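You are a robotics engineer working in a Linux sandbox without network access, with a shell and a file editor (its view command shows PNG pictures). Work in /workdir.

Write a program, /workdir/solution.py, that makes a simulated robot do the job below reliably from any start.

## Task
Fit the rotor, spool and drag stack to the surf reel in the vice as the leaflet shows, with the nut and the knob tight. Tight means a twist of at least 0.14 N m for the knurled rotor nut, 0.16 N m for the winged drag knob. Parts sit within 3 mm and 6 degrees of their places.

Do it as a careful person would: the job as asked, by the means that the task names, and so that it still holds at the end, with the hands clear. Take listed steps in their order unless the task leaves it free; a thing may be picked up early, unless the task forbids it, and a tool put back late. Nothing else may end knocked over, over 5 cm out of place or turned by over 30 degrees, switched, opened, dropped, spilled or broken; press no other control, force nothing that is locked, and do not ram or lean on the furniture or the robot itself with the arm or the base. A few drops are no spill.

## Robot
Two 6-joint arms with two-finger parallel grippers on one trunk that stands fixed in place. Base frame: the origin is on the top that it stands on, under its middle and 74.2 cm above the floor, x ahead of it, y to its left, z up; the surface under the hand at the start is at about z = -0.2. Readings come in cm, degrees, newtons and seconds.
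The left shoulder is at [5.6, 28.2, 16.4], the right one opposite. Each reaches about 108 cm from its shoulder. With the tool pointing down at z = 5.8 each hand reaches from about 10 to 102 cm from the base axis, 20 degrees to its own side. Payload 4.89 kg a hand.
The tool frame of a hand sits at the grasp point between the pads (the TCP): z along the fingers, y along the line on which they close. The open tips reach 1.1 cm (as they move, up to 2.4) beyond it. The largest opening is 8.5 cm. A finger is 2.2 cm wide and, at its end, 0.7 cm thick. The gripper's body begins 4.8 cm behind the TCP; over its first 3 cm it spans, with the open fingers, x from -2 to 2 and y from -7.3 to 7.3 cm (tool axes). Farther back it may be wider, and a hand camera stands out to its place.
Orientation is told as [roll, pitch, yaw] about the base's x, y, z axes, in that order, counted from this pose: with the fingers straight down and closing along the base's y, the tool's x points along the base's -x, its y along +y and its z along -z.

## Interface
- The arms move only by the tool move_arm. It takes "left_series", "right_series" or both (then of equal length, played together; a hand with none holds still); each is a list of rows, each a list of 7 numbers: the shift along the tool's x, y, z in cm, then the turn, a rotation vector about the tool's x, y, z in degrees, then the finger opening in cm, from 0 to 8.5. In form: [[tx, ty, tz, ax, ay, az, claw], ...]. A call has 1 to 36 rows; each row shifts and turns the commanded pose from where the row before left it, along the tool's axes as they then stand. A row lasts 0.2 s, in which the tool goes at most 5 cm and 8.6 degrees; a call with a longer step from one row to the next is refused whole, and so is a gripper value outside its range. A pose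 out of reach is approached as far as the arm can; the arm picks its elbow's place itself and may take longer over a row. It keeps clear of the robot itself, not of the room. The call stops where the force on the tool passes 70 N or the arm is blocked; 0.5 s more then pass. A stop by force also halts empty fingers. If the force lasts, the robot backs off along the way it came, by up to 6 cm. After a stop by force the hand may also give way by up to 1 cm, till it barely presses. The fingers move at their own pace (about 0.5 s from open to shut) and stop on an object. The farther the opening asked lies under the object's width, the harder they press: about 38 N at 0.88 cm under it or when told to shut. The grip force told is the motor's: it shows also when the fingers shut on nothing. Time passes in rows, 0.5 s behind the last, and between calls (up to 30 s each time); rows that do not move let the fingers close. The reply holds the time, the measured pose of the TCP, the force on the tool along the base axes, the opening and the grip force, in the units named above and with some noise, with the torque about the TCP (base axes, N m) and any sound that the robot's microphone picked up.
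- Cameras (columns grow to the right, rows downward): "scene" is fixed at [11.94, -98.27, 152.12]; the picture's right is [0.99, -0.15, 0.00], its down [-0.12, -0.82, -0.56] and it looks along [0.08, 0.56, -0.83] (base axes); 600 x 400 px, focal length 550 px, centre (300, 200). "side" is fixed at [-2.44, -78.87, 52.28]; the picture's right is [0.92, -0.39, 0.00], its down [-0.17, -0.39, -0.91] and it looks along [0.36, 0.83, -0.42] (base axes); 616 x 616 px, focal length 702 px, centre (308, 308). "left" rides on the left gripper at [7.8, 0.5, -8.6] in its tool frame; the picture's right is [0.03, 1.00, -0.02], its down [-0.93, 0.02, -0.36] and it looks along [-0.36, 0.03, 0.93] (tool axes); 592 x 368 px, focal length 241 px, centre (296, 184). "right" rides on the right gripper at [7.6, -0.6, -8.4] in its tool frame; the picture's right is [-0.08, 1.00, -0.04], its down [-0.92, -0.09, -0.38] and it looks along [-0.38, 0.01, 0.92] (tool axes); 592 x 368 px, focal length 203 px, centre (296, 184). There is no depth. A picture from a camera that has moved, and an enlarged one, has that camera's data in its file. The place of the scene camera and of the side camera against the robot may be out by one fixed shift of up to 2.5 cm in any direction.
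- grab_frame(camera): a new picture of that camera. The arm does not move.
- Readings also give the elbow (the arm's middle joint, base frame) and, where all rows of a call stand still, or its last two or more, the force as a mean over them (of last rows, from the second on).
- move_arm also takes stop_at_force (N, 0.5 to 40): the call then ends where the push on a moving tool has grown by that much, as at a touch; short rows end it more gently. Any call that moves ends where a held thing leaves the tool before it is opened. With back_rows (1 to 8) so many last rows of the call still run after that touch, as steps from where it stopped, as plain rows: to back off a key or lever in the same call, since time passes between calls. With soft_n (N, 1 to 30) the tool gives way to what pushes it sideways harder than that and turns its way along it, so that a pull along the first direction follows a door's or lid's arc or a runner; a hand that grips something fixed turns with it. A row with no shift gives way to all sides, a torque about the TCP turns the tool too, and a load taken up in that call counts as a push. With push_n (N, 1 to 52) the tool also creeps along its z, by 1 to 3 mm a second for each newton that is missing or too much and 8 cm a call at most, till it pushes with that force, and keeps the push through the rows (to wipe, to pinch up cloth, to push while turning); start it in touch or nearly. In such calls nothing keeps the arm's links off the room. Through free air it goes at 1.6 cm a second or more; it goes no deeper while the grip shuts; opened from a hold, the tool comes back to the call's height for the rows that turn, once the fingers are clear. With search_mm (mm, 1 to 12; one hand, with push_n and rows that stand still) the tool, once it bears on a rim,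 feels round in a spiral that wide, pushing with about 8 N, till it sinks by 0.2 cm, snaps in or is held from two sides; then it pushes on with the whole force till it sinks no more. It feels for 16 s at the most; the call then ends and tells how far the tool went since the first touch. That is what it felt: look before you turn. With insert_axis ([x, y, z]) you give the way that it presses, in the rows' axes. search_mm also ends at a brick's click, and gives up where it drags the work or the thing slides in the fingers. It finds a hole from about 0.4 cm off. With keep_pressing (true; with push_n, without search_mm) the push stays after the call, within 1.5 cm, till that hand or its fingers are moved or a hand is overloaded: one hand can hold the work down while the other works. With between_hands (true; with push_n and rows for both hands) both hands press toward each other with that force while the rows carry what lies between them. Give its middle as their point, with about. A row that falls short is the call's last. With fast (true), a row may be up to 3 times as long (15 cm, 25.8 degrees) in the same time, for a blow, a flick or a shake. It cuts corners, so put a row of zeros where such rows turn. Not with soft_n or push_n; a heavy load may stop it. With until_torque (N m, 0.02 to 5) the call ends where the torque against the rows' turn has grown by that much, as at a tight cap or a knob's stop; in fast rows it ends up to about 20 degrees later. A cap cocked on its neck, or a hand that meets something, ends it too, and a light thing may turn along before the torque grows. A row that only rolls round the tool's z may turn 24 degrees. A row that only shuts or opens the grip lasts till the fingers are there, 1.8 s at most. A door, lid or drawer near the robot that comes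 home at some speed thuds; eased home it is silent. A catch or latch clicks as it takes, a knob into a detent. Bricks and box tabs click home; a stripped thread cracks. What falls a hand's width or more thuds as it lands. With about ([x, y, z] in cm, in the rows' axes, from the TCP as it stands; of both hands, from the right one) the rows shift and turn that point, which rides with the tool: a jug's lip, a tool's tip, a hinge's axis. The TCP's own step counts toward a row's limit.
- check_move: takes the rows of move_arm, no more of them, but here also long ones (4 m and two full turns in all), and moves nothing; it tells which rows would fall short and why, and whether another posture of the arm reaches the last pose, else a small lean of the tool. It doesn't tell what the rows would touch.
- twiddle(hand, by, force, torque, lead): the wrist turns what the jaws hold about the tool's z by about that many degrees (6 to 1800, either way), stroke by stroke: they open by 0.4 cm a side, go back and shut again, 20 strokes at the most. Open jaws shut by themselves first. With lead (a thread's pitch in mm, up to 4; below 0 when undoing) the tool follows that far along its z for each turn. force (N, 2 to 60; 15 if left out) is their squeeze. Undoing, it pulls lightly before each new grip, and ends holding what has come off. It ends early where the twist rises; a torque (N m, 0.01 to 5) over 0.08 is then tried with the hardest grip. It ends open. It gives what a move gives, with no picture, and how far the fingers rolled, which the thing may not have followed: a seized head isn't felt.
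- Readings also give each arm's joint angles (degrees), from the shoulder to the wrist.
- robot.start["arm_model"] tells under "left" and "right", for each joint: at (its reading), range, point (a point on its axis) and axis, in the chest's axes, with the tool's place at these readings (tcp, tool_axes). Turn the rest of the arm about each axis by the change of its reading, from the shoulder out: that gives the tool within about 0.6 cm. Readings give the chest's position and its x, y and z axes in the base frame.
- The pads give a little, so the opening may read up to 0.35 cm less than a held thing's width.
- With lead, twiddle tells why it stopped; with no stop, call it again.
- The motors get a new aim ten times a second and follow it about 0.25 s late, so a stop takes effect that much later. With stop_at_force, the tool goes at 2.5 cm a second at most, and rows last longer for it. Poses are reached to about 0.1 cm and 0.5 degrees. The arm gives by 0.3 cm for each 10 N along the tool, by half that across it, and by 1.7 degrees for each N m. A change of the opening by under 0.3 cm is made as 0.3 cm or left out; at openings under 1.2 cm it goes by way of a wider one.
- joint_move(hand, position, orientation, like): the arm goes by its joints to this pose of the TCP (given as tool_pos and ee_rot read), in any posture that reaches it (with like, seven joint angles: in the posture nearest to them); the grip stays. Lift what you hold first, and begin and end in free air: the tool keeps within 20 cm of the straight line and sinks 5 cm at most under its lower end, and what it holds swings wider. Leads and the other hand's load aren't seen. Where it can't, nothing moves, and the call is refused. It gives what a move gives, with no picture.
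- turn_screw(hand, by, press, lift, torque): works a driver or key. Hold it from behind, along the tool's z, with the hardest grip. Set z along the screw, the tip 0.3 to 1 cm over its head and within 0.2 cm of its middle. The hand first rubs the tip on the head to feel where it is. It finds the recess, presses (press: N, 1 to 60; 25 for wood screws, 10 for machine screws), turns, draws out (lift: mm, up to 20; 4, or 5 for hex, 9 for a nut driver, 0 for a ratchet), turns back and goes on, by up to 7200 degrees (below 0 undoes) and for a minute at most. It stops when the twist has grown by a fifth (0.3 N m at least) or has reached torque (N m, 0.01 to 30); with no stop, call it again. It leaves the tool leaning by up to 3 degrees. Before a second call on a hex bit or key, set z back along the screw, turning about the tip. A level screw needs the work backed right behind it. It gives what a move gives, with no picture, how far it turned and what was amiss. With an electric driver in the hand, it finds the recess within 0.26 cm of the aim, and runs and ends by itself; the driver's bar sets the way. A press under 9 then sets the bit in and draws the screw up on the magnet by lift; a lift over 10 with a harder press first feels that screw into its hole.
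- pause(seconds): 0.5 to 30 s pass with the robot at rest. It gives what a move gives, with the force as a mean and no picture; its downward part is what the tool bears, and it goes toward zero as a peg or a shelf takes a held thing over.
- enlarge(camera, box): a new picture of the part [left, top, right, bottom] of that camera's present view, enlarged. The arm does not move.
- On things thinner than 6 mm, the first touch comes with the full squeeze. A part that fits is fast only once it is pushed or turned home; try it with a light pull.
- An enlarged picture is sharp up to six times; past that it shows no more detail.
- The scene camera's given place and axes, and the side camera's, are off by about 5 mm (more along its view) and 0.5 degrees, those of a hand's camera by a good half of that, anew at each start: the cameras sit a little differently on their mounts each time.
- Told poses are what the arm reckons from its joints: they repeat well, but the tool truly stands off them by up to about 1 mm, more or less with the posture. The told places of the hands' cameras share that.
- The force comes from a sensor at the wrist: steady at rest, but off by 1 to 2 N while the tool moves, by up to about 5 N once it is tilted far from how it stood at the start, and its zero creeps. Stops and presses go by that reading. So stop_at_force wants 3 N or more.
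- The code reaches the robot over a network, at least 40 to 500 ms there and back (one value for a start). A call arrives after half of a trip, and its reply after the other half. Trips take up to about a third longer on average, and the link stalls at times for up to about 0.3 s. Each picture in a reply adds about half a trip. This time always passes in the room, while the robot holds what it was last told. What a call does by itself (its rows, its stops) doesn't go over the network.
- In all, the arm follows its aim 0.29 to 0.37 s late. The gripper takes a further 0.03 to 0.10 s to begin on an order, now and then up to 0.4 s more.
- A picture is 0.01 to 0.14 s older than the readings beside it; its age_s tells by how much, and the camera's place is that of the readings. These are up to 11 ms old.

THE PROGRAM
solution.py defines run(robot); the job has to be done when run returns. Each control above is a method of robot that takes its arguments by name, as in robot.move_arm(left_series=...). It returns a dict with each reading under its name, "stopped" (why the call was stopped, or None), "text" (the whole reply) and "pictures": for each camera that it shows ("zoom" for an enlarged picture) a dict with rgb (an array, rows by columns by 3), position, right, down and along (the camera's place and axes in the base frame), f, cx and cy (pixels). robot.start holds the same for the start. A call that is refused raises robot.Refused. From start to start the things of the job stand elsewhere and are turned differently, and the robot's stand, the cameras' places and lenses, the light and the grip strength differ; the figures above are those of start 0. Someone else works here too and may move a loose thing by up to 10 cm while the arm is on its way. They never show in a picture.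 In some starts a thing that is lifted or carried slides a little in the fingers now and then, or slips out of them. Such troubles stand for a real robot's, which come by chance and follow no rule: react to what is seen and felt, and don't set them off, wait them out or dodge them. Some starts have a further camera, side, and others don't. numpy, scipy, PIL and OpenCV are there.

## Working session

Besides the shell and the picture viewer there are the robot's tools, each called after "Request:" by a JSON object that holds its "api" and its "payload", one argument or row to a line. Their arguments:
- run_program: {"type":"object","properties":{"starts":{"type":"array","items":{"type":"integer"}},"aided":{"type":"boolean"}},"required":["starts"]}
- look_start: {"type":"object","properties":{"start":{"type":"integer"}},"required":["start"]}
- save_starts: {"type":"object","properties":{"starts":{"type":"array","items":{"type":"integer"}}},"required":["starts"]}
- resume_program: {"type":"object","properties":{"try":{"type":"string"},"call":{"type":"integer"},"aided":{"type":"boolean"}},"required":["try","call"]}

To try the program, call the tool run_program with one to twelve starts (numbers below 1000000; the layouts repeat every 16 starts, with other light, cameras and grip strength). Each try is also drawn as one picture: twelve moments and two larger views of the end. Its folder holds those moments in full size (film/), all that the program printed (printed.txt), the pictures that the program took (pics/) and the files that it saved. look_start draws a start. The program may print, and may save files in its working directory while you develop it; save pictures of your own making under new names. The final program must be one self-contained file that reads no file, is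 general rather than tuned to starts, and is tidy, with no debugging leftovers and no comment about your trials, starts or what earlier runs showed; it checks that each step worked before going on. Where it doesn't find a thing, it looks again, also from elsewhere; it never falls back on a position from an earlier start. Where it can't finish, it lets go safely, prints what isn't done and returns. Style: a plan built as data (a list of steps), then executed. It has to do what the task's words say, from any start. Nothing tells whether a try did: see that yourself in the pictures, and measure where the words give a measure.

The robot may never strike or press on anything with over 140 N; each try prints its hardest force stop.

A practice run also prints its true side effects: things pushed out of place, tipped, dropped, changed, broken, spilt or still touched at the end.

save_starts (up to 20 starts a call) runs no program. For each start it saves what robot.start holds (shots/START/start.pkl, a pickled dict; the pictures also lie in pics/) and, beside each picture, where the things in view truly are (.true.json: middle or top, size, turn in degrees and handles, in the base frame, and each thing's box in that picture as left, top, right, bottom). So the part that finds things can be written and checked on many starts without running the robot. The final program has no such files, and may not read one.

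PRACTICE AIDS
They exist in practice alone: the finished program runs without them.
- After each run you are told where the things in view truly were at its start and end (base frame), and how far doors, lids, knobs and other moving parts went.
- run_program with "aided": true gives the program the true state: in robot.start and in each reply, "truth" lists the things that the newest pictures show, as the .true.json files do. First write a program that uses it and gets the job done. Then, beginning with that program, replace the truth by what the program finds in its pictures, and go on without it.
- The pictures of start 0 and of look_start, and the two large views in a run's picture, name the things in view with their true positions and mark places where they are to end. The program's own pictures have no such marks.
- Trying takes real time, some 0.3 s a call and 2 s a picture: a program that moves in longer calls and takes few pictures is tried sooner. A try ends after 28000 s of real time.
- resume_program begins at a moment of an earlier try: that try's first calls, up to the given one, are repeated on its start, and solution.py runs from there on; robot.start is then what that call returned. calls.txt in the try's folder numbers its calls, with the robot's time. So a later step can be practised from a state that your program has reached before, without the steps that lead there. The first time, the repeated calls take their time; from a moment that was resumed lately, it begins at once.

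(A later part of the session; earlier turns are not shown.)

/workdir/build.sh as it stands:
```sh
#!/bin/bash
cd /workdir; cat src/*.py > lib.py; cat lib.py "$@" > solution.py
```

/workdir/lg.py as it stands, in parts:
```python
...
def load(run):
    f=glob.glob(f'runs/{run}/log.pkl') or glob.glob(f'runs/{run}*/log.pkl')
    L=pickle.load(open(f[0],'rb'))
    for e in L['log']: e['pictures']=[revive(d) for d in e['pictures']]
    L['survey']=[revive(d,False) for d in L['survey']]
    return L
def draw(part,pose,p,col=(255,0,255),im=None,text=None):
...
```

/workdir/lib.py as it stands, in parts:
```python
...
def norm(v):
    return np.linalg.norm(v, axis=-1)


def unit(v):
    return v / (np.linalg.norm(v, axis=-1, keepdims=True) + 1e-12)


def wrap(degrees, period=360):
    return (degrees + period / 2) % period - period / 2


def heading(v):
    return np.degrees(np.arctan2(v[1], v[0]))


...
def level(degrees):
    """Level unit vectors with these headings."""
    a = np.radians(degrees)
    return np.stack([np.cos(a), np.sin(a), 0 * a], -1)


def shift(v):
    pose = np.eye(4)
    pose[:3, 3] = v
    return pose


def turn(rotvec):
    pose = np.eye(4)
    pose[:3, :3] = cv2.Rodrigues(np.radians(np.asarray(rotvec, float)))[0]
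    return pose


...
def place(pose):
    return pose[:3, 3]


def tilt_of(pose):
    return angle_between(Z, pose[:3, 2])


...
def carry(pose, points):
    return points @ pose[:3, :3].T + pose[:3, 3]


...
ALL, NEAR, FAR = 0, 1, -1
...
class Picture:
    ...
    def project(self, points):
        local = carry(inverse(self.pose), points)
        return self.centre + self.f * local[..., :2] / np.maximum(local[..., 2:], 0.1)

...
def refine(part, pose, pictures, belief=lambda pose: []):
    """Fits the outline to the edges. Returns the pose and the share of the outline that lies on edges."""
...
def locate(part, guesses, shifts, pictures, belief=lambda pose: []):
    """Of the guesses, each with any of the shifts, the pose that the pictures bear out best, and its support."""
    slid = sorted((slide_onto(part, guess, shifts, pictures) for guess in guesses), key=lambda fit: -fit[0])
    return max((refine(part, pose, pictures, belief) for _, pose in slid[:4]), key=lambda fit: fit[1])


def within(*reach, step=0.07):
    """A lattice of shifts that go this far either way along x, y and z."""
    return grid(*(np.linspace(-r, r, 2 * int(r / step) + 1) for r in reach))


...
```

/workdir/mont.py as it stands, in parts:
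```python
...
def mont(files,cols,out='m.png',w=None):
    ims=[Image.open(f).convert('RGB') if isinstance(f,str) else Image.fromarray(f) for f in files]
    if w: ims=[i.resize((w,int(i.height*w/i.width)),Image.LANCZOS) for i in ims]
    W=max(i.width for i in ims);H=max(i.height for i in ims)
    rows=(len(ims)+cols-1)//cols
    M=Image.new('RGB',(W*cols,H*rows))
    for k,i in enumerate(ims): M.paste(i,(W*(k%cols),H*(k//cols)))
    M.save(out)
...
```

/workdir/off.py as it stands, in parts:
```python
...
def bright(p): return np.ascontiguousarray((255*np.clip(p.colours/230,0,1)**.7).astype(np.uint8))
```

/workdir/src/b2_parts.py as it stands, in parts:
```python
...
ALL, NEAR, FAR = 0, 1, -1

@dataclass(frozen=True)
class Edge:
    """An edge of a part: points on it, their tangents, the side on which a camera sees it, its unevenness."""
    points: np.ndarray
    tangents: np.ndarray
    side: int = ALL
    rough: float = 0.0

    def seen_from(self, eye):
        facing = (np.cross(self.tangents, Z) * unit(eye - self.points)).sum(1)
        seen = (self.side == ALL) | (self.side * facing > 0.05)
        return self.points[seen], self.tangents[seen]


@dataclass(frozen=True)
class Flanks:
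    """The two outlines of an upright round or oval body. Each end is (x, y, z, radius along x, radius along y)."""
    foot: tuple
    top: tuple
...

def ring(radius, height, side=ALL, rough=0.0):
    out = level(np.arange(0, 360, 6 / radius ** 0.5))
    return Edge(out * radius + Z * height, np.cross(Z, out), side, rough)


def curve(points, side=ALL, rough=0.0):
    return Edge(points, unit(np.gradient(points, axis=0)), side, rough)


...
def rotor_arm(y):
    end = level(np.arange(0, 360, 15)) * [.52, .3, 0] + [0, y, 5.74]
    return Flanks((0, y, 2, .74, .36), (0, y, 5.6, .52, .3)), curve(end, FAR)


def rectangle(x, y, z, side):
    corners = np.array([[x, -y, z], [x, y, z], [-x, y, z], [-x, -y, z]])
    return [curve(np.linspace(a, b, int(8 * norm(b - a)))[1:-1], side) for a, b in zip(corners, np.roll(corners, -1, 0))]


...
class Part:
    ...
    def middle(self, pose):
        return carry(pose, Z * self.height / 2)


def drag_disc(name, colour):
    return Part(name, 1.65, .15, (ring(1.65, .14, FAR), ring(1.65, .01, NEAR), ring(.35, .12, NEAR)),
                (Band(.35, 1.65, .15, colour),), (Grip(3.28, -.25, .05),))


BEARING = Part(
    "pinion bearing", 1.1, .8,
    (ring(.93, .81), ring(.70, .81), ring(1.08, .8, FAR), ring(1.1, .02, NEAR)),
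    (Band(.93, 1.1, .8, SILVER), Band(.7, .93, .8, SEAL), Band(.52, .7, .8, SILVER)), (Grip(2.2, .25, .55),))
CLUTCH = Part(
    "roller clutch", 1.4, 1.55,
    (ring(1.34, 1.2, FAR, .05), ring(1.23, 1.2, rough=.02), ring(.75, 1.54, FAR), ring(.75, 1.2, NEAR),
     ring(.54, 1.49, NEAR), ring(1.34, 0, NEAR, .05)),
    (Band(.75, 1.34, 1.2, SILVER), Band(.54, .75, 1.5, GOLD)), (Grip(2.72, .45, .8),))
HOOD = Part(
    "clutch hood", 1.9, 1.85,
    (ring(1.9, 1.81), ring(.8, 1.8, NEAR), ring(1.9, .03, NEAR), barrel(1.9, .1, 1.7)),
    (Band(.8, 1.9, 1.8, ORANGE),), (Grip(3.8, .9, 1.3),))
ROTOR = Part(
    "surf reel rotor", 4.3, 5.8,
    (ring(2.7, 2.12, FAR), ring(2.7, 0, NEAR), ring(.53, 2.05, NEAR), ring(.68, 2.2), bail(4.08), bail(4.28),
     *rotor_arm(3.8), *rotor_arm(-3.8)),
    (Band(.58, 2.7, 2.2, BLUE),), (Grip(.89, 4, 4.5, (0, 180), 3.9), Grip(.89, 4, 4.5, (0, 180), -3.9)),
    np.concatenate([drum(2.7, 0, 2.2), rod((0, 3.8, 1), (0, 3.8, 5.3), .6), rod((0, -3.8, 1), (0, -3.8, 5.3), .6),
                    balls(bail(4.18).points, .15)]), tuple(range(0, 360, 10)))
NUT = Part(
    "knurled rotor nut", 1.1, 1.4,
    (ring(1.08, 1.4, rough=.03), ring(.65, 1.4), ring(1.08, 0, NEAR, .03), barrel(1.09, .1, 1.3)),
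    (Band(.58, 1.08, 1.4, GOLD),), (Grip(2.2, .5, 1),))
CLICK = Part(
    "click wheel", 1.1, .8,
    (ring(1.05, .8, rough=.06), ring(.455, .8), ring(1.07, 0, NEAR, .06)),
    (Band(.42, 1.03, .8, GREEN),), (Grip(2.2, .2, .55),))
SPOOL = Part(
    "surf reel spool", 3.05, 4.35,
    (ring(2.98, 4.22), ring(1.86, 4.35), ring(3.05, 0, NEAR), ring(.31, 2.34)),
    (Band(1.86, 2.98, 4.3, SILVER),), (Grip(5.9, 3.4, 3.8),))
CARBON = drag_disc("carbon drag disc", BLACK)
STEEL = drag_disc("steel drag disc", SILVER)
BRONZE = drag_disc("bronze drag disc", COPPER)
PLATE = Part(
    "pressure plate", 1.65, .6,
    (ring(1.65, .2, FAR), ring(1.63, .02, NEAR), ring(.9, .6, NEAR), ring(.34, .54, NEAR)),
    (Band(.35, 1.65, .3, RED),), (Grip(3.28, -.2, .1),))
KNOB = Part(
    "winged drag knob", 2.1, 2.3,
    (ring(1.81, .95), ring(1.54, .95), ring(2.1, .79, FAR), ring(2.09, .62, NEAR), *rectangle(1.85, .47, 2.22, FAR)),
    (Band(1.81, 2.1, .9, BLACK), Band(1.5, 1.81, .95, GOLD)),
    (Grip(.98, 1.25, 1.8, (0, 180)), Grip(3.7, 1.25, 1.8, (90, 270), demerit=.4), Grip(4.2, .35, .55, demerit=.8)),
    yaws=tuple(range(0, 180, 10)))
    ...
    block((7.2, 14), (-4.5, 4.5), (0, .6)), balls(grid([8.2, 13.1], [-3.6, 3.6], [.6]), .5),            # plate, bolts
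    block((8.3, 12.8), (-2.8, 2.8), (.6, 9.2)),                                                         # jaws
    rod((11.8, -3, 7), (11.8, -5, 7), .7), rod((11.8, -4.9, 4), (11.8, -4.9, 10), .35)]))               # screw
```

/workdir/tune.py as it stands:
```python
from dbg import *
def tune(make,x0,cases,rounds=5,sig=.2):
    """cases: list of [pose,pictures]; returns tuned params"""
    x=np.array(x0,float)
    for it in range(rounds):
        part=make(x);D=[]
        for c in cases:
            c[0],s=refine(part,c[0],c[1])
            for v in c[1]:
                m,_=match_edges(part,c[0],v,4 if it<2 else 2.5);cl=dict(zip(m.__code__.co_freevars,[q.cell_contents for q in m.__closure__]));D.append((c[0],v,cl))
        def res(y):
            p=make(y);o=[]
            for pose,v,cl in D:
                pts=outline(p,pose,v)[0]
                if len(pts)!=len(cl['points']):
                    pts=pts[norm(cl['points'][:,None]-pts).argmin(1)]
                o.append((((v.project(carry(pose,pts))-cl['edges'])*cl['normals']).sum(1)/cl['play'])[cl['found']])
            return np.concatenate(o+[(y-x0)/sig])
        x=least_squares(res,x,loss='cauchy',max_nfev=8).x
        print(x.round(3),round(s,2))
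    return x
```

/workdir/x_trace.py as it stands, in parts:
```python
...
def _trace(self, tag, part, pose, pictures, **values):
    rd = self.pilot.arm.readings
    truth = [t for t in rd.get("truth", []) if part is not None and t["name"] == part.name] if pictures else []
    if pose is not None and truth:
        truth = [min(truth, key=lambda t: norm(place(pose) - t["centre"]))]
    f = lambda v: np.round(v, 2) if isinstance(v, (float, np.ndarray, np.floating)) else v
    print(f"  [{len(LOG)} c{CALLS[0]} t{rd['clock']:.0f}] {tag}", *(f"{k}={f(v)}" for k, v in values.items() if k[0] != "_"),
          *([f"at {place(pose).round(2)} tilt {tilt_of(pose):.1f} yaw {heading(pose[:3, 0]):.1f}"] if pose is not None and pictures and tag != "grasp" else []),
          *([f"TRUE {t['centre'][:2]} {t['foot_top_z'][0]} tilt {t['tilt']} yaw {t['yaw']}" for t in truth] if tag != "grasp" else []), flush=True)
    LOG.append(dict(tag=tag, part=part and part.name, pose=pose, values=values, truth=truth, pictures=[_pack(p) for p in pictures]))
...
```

View /workdir/m.png

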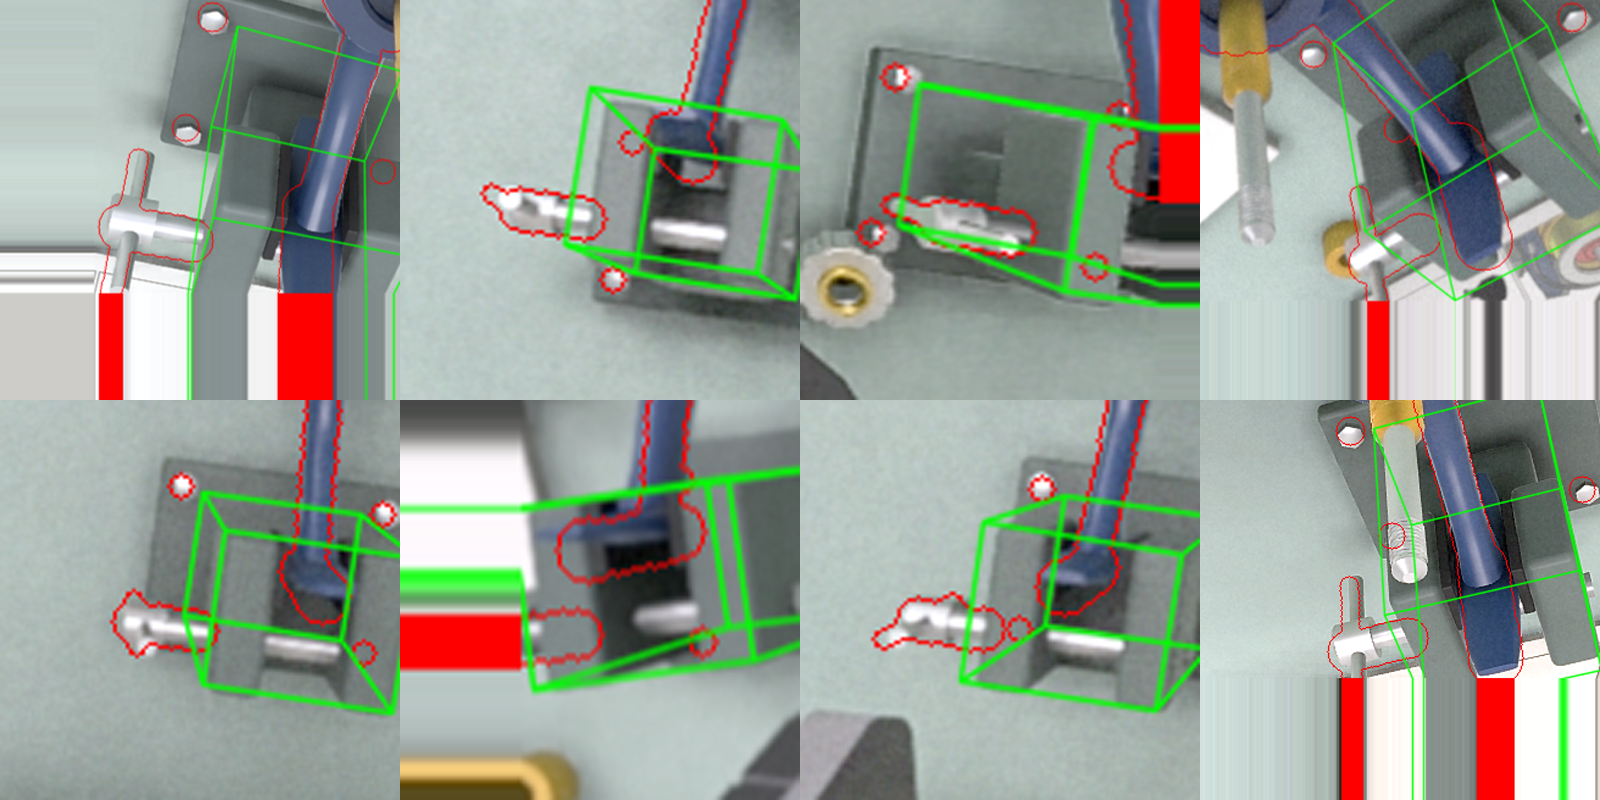

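```bash
cd /workdir; sed -i 's/block((8.3, 12.8), (-2.8, 2.8), (.6, 9.2)),  /block((8.3, 13), (-2.6, 2.6), (.6, 9)),      /' src/b2_parts.py; ./build.sh x_trace.py
cat > t16.py <<'EOF'
from off import *
from tune import tune
import lg
def cases_of(name,runs='019_*',tags=('inspect',)):
    C=[]
    for d in sorted(glob.glob('runs/'+runs)):
        L=load(d[5:]);C+=[[e['pose'],e['pictures'],e['truth']] for e in L['log'] if e['part']==name and e['tag'] in tags and e['values']['support']>.5]
    return C
if __name__=='__main__':
    C=cases_of(ROTOR.name)
    def make(x):
        def bail(d):
            out=level(np.arange(-72,73,3));return curve(out*[x[0]+d,x[1]+d,0]+np.outer(x[2]+x[3]*out[:,0],Z)+X*x[19],rough=.03)
        def arm(s):
            end=level(np.arange(0,360,15))*[x[8],x[9],0]+[0,s*x[7],x[10]]
            return Flanks((0,s*x[4],2,x[5],x[6]),(0,s*x[7],5.6,x[8],x[9])),curve(end,FAR)
        return Part('r',4.3,5.8,(ring(x[12],x[13],FAR),ring(x[14],0,NEAR),ring(x[15],x[16],NEAR),ring(x[17],x[18]),bail(-x[11]),bail(x[11]),*arm(1),*arm(-1)))
    for c in C:
        c[0]=c[0]@turn(Z*wrap(c[2][0]['yaw']+90-heading(c[0][:3,0])))
    x=tune(make,np.array([4.18,4.18,4.9,.8,3.8,.74,.36,3.8,.52,.3,5.74,.1,2.7,2.12,2.7,.53,2.05,.68,2.2,0]),C,rounds=6)
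    print([round(wrap(c[2][0]['yaw']+90-heading(c[0][:3,0])),1) for c in C],[(round(tilt_of(c[0])),c[2][0]['tilt']) for c in C])
    mont([lg.draw(make(x),c[0],c[1][1],im=bright(c[1][1])) for c in C[:6]],3)
EOF
time python t16.py | tail -3
```

```text
[3.93 4.16 5.15 0.62 3.71 0.68 0.39 3.78 0.62 0.33 5.39 0.06 2.69 2.08 2.68 0.51 1.91 0.68 2.19 0.2 ] 0.75
[3.91 4.15 5.17 0.61 3.71 0.68 0.4  3.77 0.63 0.33 5.39 0.06 2.69 2.08 2.68 0.51 1.9  0.68 2.18 0.2 ] 0.75
[np.float64(0.0), np.float64(0.6), np.float64(0.9), np.float64(0.4), np.float64(1.6), np.float64(1.2), np.float64(1.9), np.float64(-0.6)] [(1, 0), (11, 0), (10, 11), (1, 0), (1, 0), (1, 0), (1, 0), (11, 11)]
real	0m14.067s
user	0m17.578s
sys	0m0.096s
```

View /workdir/m.png

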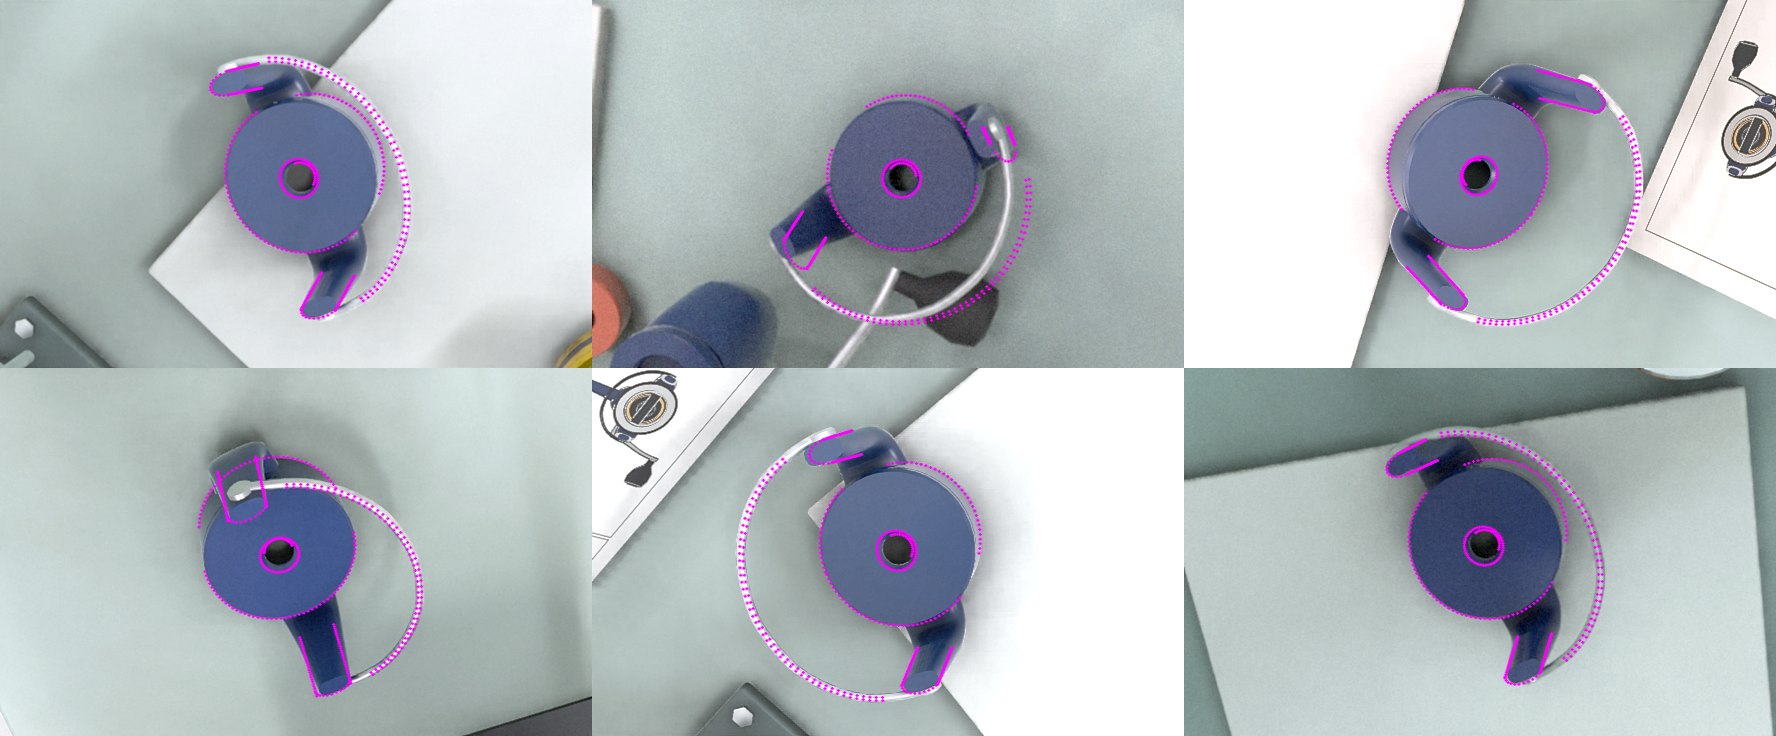

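```bash
cd /workdir; python - <<'EOF'
s=open('src/b2_parts.py').read()
a=s.index('@dataclass(frozen=True)\nclass Flanks');b=s.index('def ring(')
s=s[:a]+'''@dataclass(frozen=True)
class Flanks:
    """The two outlines of a round or oval body: points along its middle, and its radii there along x, y and z."""
    points: np.ndarray
    radii: np.ndarray
    rough: float = 0.0

    def seen_from(self, eye):
        out = self.radii * unit(self.radii * np.cross(np.gradient(self.points, axis=0), eye - self.points))
        flanks = np.array([self.points + out, self.points - out])
        return flanks.reshape(-1, 3), unit(np.gradient(flanks, axis=1)).reshape(-1, 3)


def barrel(radius, low, high, rough=0.0):
    return Flanks(np.linspace(Z * low, Z * high, int(7 * (high - low)) + 2), np.array([radius, radius, 0]), rough)


'''+s[b:]
a=s.index('def bail(');b=s.index('def rectangle')
s=s[:a]+'''def rotor_arm(side):
    end = level(np.arange(0, 360, 15)) * [.62, .33, 0] + [0, 3.78 * side, 5.4]
    middles = np.linspace([0, 3.72 * side, 2], [0, 3.78 * side, 5.3], 25)
    return Flanks(middles, np.linspace([.72, .4, 0], [.62, .33, 0], 25)), curve(end, FAR)


'''+s[b:]
s=s.replace("bail(4.08), bail(4.28),","BAIL,").replace("bail(4.18).points","BAIL.points")
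s=s.replace("ROTOR = Part(","BAIL = Flanks(level(np.arange(-75, 76, 3)) @ [[4.1, 0, .7], [0, 4.2, 0], [0, 0, 0]] + Z * 5.05, np.full(3, .12), .02)\nROTOR = Part(")
open('src/b2_parts.py','w').write(s)
s=open('t16.py').read()
a=s.index("        def bail");b=s.index("    for c in C:")
s=s[:a]+'''        bail=Flanks(level(np.arange(-75, 76, 3)) @ [[x[0], 0, x[3]], [0, x[1], 0], [0, 0, 0]] + Z * x[2]+X*x[19], np.full(3, x[11]), .02)
        def arm(s):
            end=level(np.arange(0,360,15))*[x[8],x[9],0]+[0,s*x[7],x[10]]
            return Flanks(np.linspace([0,s*x[4],2],[0,s*x[7],5.3],25),np.linspace([x[5],x[6],0],[x[8],x[9],0],25)),curve(end,FAR)
        return Part('r',4.3,5.8,(ring(x[12],x[13],FAR),ring(x[14],0,NEAR),ring(x[15],x[16],NEAR),ring(x[17],x[18]),bail,*arm(1),*arm(-1)))
    C[1][0]=shift(carry(C[1][0],Z*2.2)-Z*2.2)
'''+s[b:]
s=s.replace("[4.18,4.18,4.9,.8,3.8,.74,.36,3.8,.52,.3,5.74,.1,2.7,2.12,2.7,.53,2.05,.68,2.2,0]","[4.1,4.2,5.0,.75,3.75,.8,.4,3.8,.6,.33,5.4,.13,2.7,2.1,2.7,.52,1.95,.68,2.2,0]")
open('t16.py','w').write(s)
EOF
./build.sh x_trace.py; python t16.py | tail -2
```

```text
[3.84 4.12 5.19 0.65 3.72 0.93 0.38 3.76 0.65 0.34 5.4  0.06 2.7  2.04 2.68 0.51 1.89 0.68 2.17 0.23] 0.8
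[np.float64(0.4), np.float64(-0.4), np.float64(0.5), np.float64(0.2), np.float64(0.0), np.float64(0.8), np.float64(0.1), np.float64(0.4)] [(0, 0), (0, 0), (10, 11), (0, 0), (0, 0), (1, 0), (0, 0), (10, 11)]
```

View /workdir/m.png

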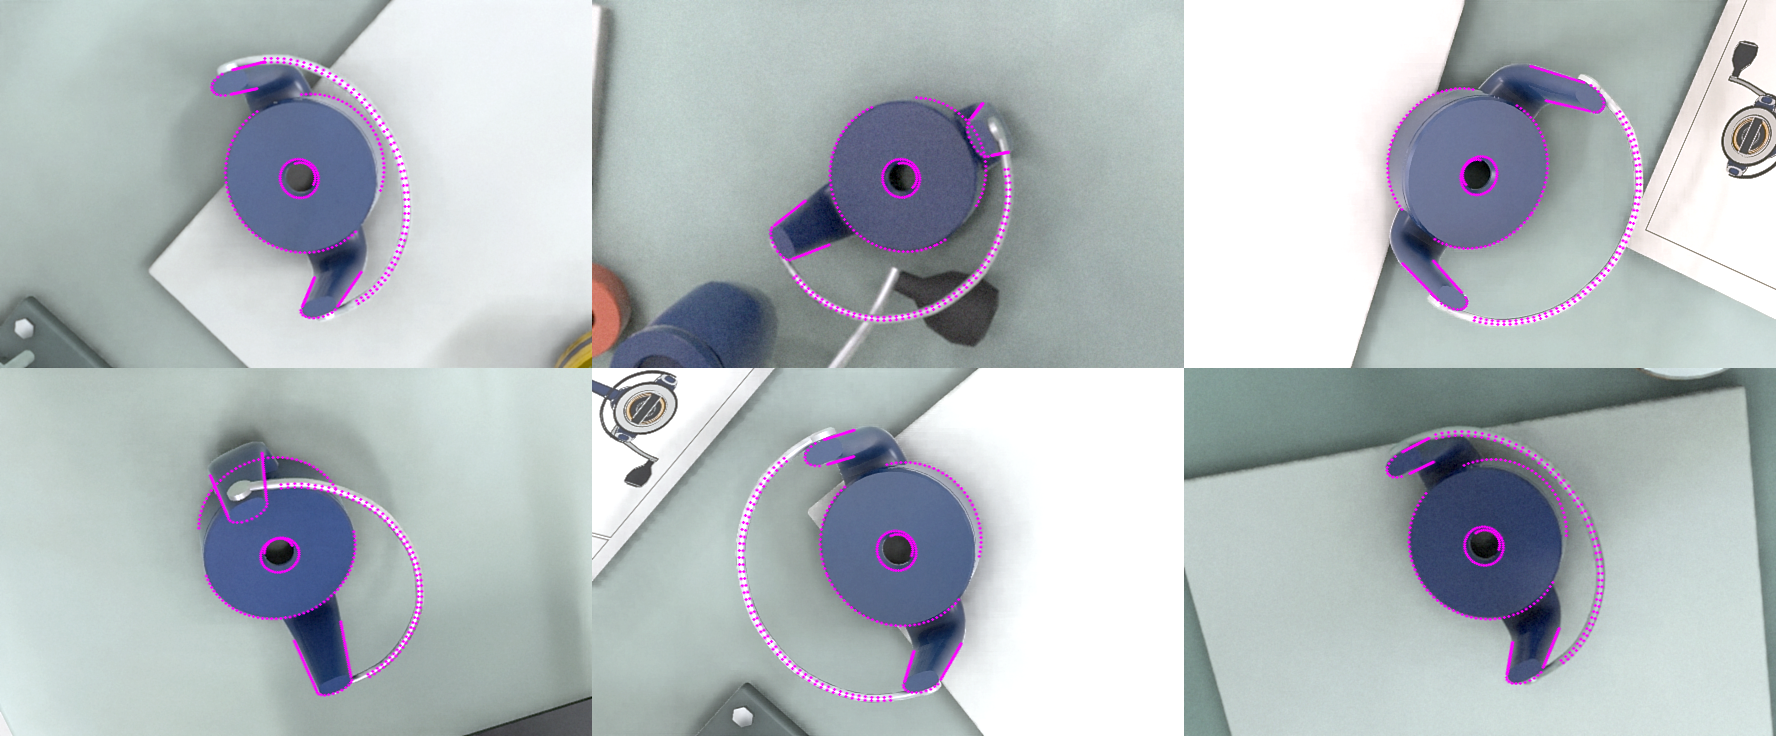

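```bash
cd /workdir; python - <<'EOF'
s=open('src/b2_parts.py').read()
s=s.replace("[.62, .33, 0] + [0, 3.78 * side, 5.4]","[.65, .34, 0] + [0, 3.76 * side, 5.4]").replace("3.78 * side","3.76 * side").replace("[.72, .4, 0], [.62, .33, 0]","[.93, .38, 0], [.65, .34, 0]")
s=s.replace("@ [[4.1, 0, .7], [0, 4.2, 0], [0, 0, 0]] + Z * 5.05, np.full(3, .12), .02)","@ [[3.84, 0, .65], Y * 4.12, Z] + [.23, 0, 5.19], np.full(3, .07), .02)")
s=s.replace("ring(2.7, 2.12, FAR), ring(2.7, 0, NEAR), ring(.53, 2.05, NEAR), ring(.68, 2.2)","ring(2.7, 2.04, FAR), ring(2.68, 0, NEAR), ring(.51, 1.89, NEAR), ring(.68, 2.17)")
open('src/b2_parts.py','w').write(s)
EOF
./build.sh x_trace.py
cat > t17.py <<'EOF'
from t16 import *
import re,sys
src=open('src/b2_parts.py').read()
def edges_text(name):
    i=src.index('return Part(name' if 'disc' in name else f'"{name}"');i=src.index('(ring',i);d=0
    for k in range(i,len(src)):
        d+={'(':1,')':-1}.get(src[k],0)
        if d==0: return src[i:k+1]
def go(names,runs,tags=('inspect',)):
    t=edges_text(names[0]);x0=[]
    def sub(m): x0.extend(map(float,m.groups()));return 'ring({%d}, {%d}'%(len(x0)-2,len(x0)-1)
    T=re.sub(r'ring\(([-.\d]+), ([-.\d]+)',sub,t)
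    code=compile(T.format(*[f'x[{i}]' for i in range(len(x0))]),'','eval')
    make=lambda x:Part('p',1,1,eval(code,vars(lib),{'x':x}))
    C=[c for n in names for c in cases_of(n,runs,tags)]
    import io,contextlib
    with contextlib.redirect_stdout(io.StringIO()): x=tune(make,np.array(x0),C,rounds=3)
    print(names[0],re.sub(r'\s+',' ',t));print('   ->',re.sub(r'\s+',' ',T.format(*x.round(3))))
    U=[c for c in C if c[2] and c[2][0]['tilt']<2]
    print('   dz',np.mean([c[0][2,3]-c[2][0]['foot_top_z'][0] for c in U]).round(3),'tilt',np.array([tilt_of(c[0]) for c in U]).round(1)[:8],'size',U[0][2][0]['size'])
    return make(x),C
if __name__=='__main__':
    ims=[]
    for p in ([BEARING],[CLUTCH],[HOOD],[NUT],[CLICK],[SPOOL],[CARBON],[STEEL],[BRONZE],[PLATE],[KNOB]):
        m,C=go([q.name for q in p],'019_*');c=C[3];v=c[1][1];u=v.project(p[0].middle(c[0]));k=v.f/norm(place(c[0])-place(v.pose))*(p[0].radius+.4+.2*p[0].height)*2
        ims.append(cv2.resize(cv2.getRectSubPix(bright(v),(int(k),int(k)),tuple(u)),(300,300),interpolation=cv2.INTER_CUBIC))
    mont(ims,6)
EOF
time python t17.py
```

```text
pinion bearing (ring(.93, .81), ring(.70, .81), ring(1.08, .8, FAR), ring(1.1, .02, NEAR))
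   -> (ring(0.927, 0.811), ring(0.696, 0.813), ring(1.076, 0.796, FAR), ring(1.101, 0.039, NEAR))
   dz -0.032 tilt [0.  0.4 1.9 0.3 0.2 0.3 0.3 0.3] size [2.2, 2.2, 0.8]
roller clutch (ring(1.34, 1.2, FAR, .05), ring(1.23, 1.2, rough=.02), ring(.75, 1.54, FAR), ring(.75, 1.2, NEAR), ring(.54, 1.49, NEAR), ring(1.34, 0, NEAR, .05))
   -> (ring(1.357, 1.158, FAR, .05), ring(1.251, 1.21, rough=.02), ring(0.755, 1.523, FAR), ring(0.743, 1.199, NEAR), ring(0.578, 1.517, NEAR), ring(1.205, -0.246, NEAR, .05))
   dz 0.002 tilt [5.4 6.9 5.8 1.5 5.8 5.2 6.8] size [2.8, 2.8, 1.6]
clutch hood (ring(1.9, 1.81), ring(.8, 1.8, NEAR), ring(1.9, .03, NEAR), barrel(1.9, .1, 1.7))
   -> (ring(1.901, 1.808), ring(0.815, 1.819, NEAR), ring(1.904, 0.072, NEAR), barrel(1.9, .1, 1.7))
   dz -0.052 tilt [0.3 0.2 0.5 0.1 0.4 0.2 0.5] size [3.8, 3.8, 1.9]
knurled rotor nut (ring(1.08, 1.4, rough=.03), ring(.65, 1.4), ring(1.08, 0, NEAR, .03), barrel(1.09, .1, 1.3))
   -> (ring(1.081, 1.382, rough=.03), ring(0.653, 1.403), ring(1.077, 0.009, NEAR, .03), barrel(1.09, .1, 1.3))
   dz -0.014 tilt [0.7 0.6 0.5 0.4 0.6 0.7 0.3 0.1] size [2.2, 2.2, 1.4]
click wheel (ring(1.05, .8, rough=.06), ring(.455, .8), ring(1.07, 0, NEAR, .06))
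   -> (ring(1.069, 0.73, rough=.06), ring(0.455, 0.804), ring(1.01, -0.249, NEAR, .06))
   dz -0.034 tilt [1.4 0.7 8.5 1.7 1.  1.5 1.9 0.7] size [2.2, 2.2, 0.8]
surf reel spool (ring(2.98, 4.22), ring(1.86, 4.35), ring(3.05, 0, NEAR), ring(.31, 2.34))
   -> (ring(2.954, 4.16), ring(1.852, 4.366), ring(3.048, 0.036, NEAR), ring(0.315, 2.362))
   dz -0.04 tilt [0.2 0.  0.2 0.7 0.5 0.2 0.2] size [6.1, 6.1, 4.4]
carbon drag disc (ring(1.65, .14, FAR), ring(1.65, .01, NEAR), ring(.35, .12, NEAR))
   -> (ring(1.644, 0.13, FAR), ring(1.644, 0.02, NEAR), ring(0.349, 0.123, NEAR))
   dz -0.032 tilt [0.4 0.5 0.5 0.1 0.3 0.4 0.4 0.5] size [3.3, 3.3, 0.2]
steel drag disc (ring(1.65, .14, FAR), ring(1.65, .01, NEAR), ring(.35, .12, NEAR))
   -> (ring(1.62, 0.121, FAR), ring(1.626, 0.093, NEAR), ring(0.384, 0.107, NEAR))
   dz 0.015 tilt [0.7 2.9 2.3 0.8 2.  1.4 0.6 0.7] size [3.3, 3.3, 0.2]
bronze drag disc (ring(1.65, .14, FAR), ring(1.65, .01, NEAR), ring(.35, .12, NEAR))
   -> (ring(1.65, 0.083, FAR), ring(1.646, 0.111, NEAR), ring(0.387, 0.128, NEAR))
   dz 0.014 tilt [1.5 1.1 1.7 1.1 2.5 1.1 1.2 1.8] size [3.3, 3.3, 0.2]
pressure plate (ring(1.65, .2, FAR), ring(1.63, .02, NEAR), ring(.9, .6, NEAR), ring(.34, .54, NEAR))
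   -> (ring(1.646, 0.169, FAR), ring(1.64, 0.127, NEAR), ring(0.872, 0.561, NEAR), ring(0.399, 0.593, NEAR))
   dz -0.026 tilt [0.8 0.1 0.1 0.5 0.3 0.3 0.3] size [3.3, 3.3, 0.6]
winged drag knob (ring(1.81, .95), ring(1.54, .95), ring(2.1, .79, FAR), ring(2.09, .62, NEAR), *rectangle(1.85, .47, 2.22, FAR))
   -> (ring(1.811, 0.954), ring(1.536, 0.952), ring(2.099, 0.792, FAR), ring(2.062, 0.596, NEAR), *rectangle(1.85, .47, 2.22, FAR))
   dz -0.071 tilt [0.4 0.2 0.1 1.1 1.5 0.6 0.6 0.2] size [4.2, 4.2, 2.3]
real	0m20.790s
user	0m27.773s
sys	0m0.491s
```

View /workdir/m.png

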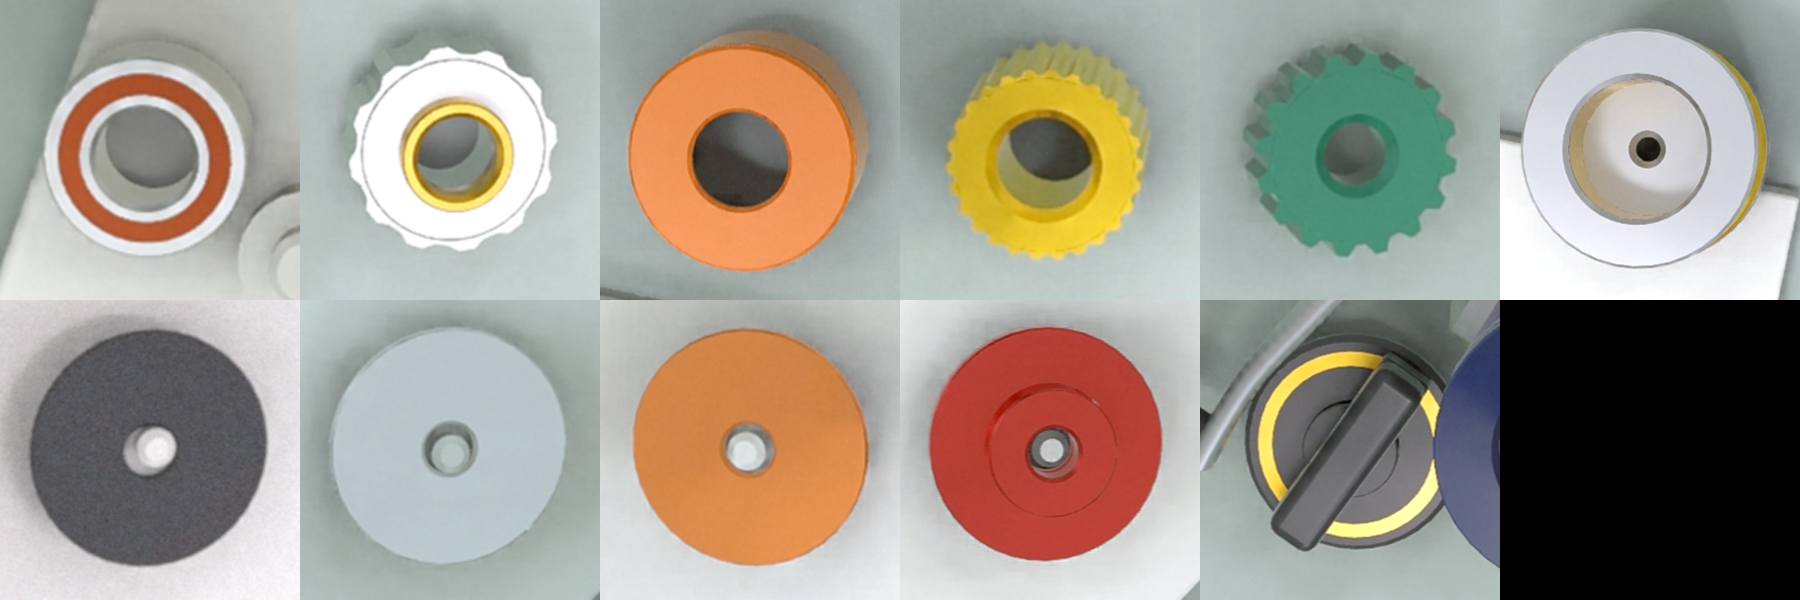

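```bash
cd /workdir; cat > t18.py <<'EOF'
from t16 import *
def test(name,edges,C):
    p=Part('p',1,1,edges);o=[]
    for c in C:
        t=c[2][0];g=c[0] if t['tilt']>2 else shift([*place(c[0])[:2],t['foot_top_z'][0]])
        pose,s=locate(p,[g],within(.3,.3,.3),c[1]);pose,s=refine(p,pose,c[1]);o.append((tilt_of(pose)-t['tilt'],s,pose[2,3]-t['foot_top_z'][0]))
    o=np.array(o);print(name,o[:,0].round(1),o[:,1].min().round(2),o[:,2].round(2))
C=cases_of(CLUTCH.name)
test('old',CLUTCH.edges,C)
test('a',(ring(1.35,1.2,FAR,.05),ring(1.25,1.2,rough=.02),ring(.75,1.53,FAR),ring(.75,1.2,NEAR),ring(.58,1.52,NEAR)),C)
test('b',(ring(1.35,1.2,ALL,.05),ring(1.25,1.2,rough=.02),ring(.75,1.53,FAR),ring(.75,1.2,NEAR),ring(.6,1.55,ALL)),C)
test('c',(ring(1.35,1.2,ALL,.05),ring(1.25,1.2,rough=.02),ring(.75,1.53,FAR),ring(.75,1.2,NEAR),ring(.53,1.45,FAR)),C)
C=cases_of(CLICK.name)
test('old',CLICK.edges,C)
test('a',(ring(1.05,.8,rough=.06),ring(.455,.8)),C)
test('b',(ring(1.05,.8,rough=.06),ring(.455,.8),ring(.33,.68,FAR)),C)
test('c',(ring(1.05,.8,rough=.06),ring(.455,.8),ring(.33,.68,ALL)),C)
for n in (CARBON,STEEL,BRONZE):
    C=cases_of(n.name)[:8]
    test('old',n.edges,C)
    test('a',(ring(1.64,.13,FAR),ring(1.64,.07,NEAR,.02),ring(.37,.13,ALL,.02)),C)
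C=cases_of(PLATE.name)
test('old',PLATE.edges,C)
test('a',(ring(1.645,.18,FAR),ring(1.645,.08,NEAR,.02),ring(.88,.58,ALL,.02),ring(.38,.58,ALL,.02)),C)
EOF
python t18.py
```

```text
old [ 3.1  5.5 -2.3  3.7  0.8  4.4  5.8  4.2] 0.84 [ 0.01 -0.06  0.74 -0.03  0.01 -0.03  0.06  0.01]
a [ 2.6  5.  -0.3  3.1  0.9  4.2  1.6  3.6] 0.86 [-0.01 -0.08  0.78 -0.03  0.03 -0.    0.08  0.01]
b [ 1.6  2.1 -1.4  1.9  1.   4.   0.9  1.2] 0.85 [ 0.01 -0.06  0.81 -0.01  0.03  0.03  0.08  0.03]
c [ 2.4  4.9 -0.8  2.1  1.5  4.2  1.3  3.8] 0.87 [ 0.02 -0.06  0.81 -0.01  0.03 -0.01  0.09  0.01]
old [0.3 0.4 0.4 1.  0.8 0.7 0.7 0.7] 0.96 [ 0.06 -0.05 -0.05 -0.09 -0.05 -0.12 -0.05  0.05]
a [ 1.   1.3  1.1  0.7  0.5  1.1  0.6 13. ] 0.89 [ 0.06 -0.05 -0.05 -0.09 -0.05 -0.12 -0.05  0.14]
b [0.3 1.1 1.4 0.5 1.  1.  0.8 0.6] 0.97 [ 0.06 -0.05 -0.05 -0.09 -0.05 -0.12 -0.05  0.05]
c [0.2 1.4 1.4 0.9 1.  0.9 0.6 0.6] 0.97 [ 0.05 -0.05 -0.05 -0.09 -0.05 -0.12 -0.05  0.04]
old [0.4 0.7 0.5 0.3 0.2 0.3 0.2 0. ] 0.95 [-0.02  0.03 -0.04 -0.05 -0.14 -0.06 -0.02 -0.01]
a [0.8 0.7 1.1 1.  1.3 0.5 1.4 1.4] 0.88 [-0.02  0.02 -0.03 -0.06 -0.14 -0.07 -0.01 -0.  ]
old [1.8 2.7 4.3 2.9 2.5 1.9 1.4 4.1] 0.74 [-0.03 -0.12  0.06 -0.06  0.01 -0.09 -0.01  0.04]
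a [0.3 2.3 3.4 1.3 2.5 0.8 1.1 0.8] 0.93 [-0.01 -0.12  0.07 -0.05  0.06 -0.05  0.01  0.05]
old [2.1 0.1 3.  1.4 3.1 0.7 1.9 1.9] 0.83 [ 0.04 -0.08  0.05 -0.01  0.08 -0.03 -0.    0.05]
a [1.6 0.9 2.6 0.9 3.1 0.8 1.5 2. ] 0.94 [ 0.02 -0.07  0.06 -0.02  0.08 -0.01  0.01  0.03]
old [0.8 1.1 1.2 1.7 0.3 0.8 1.3] 0.79 [ 0.03 -0.02 -0.09 -0.05 -0.15  0.05  0.04]
a [0.6 0.3 0.9 1.1 0.2 0.1 1.5] 0.96 [ 0.06 -0.01 -0.08 -0.04 -0.14  0.06  0.05]
```

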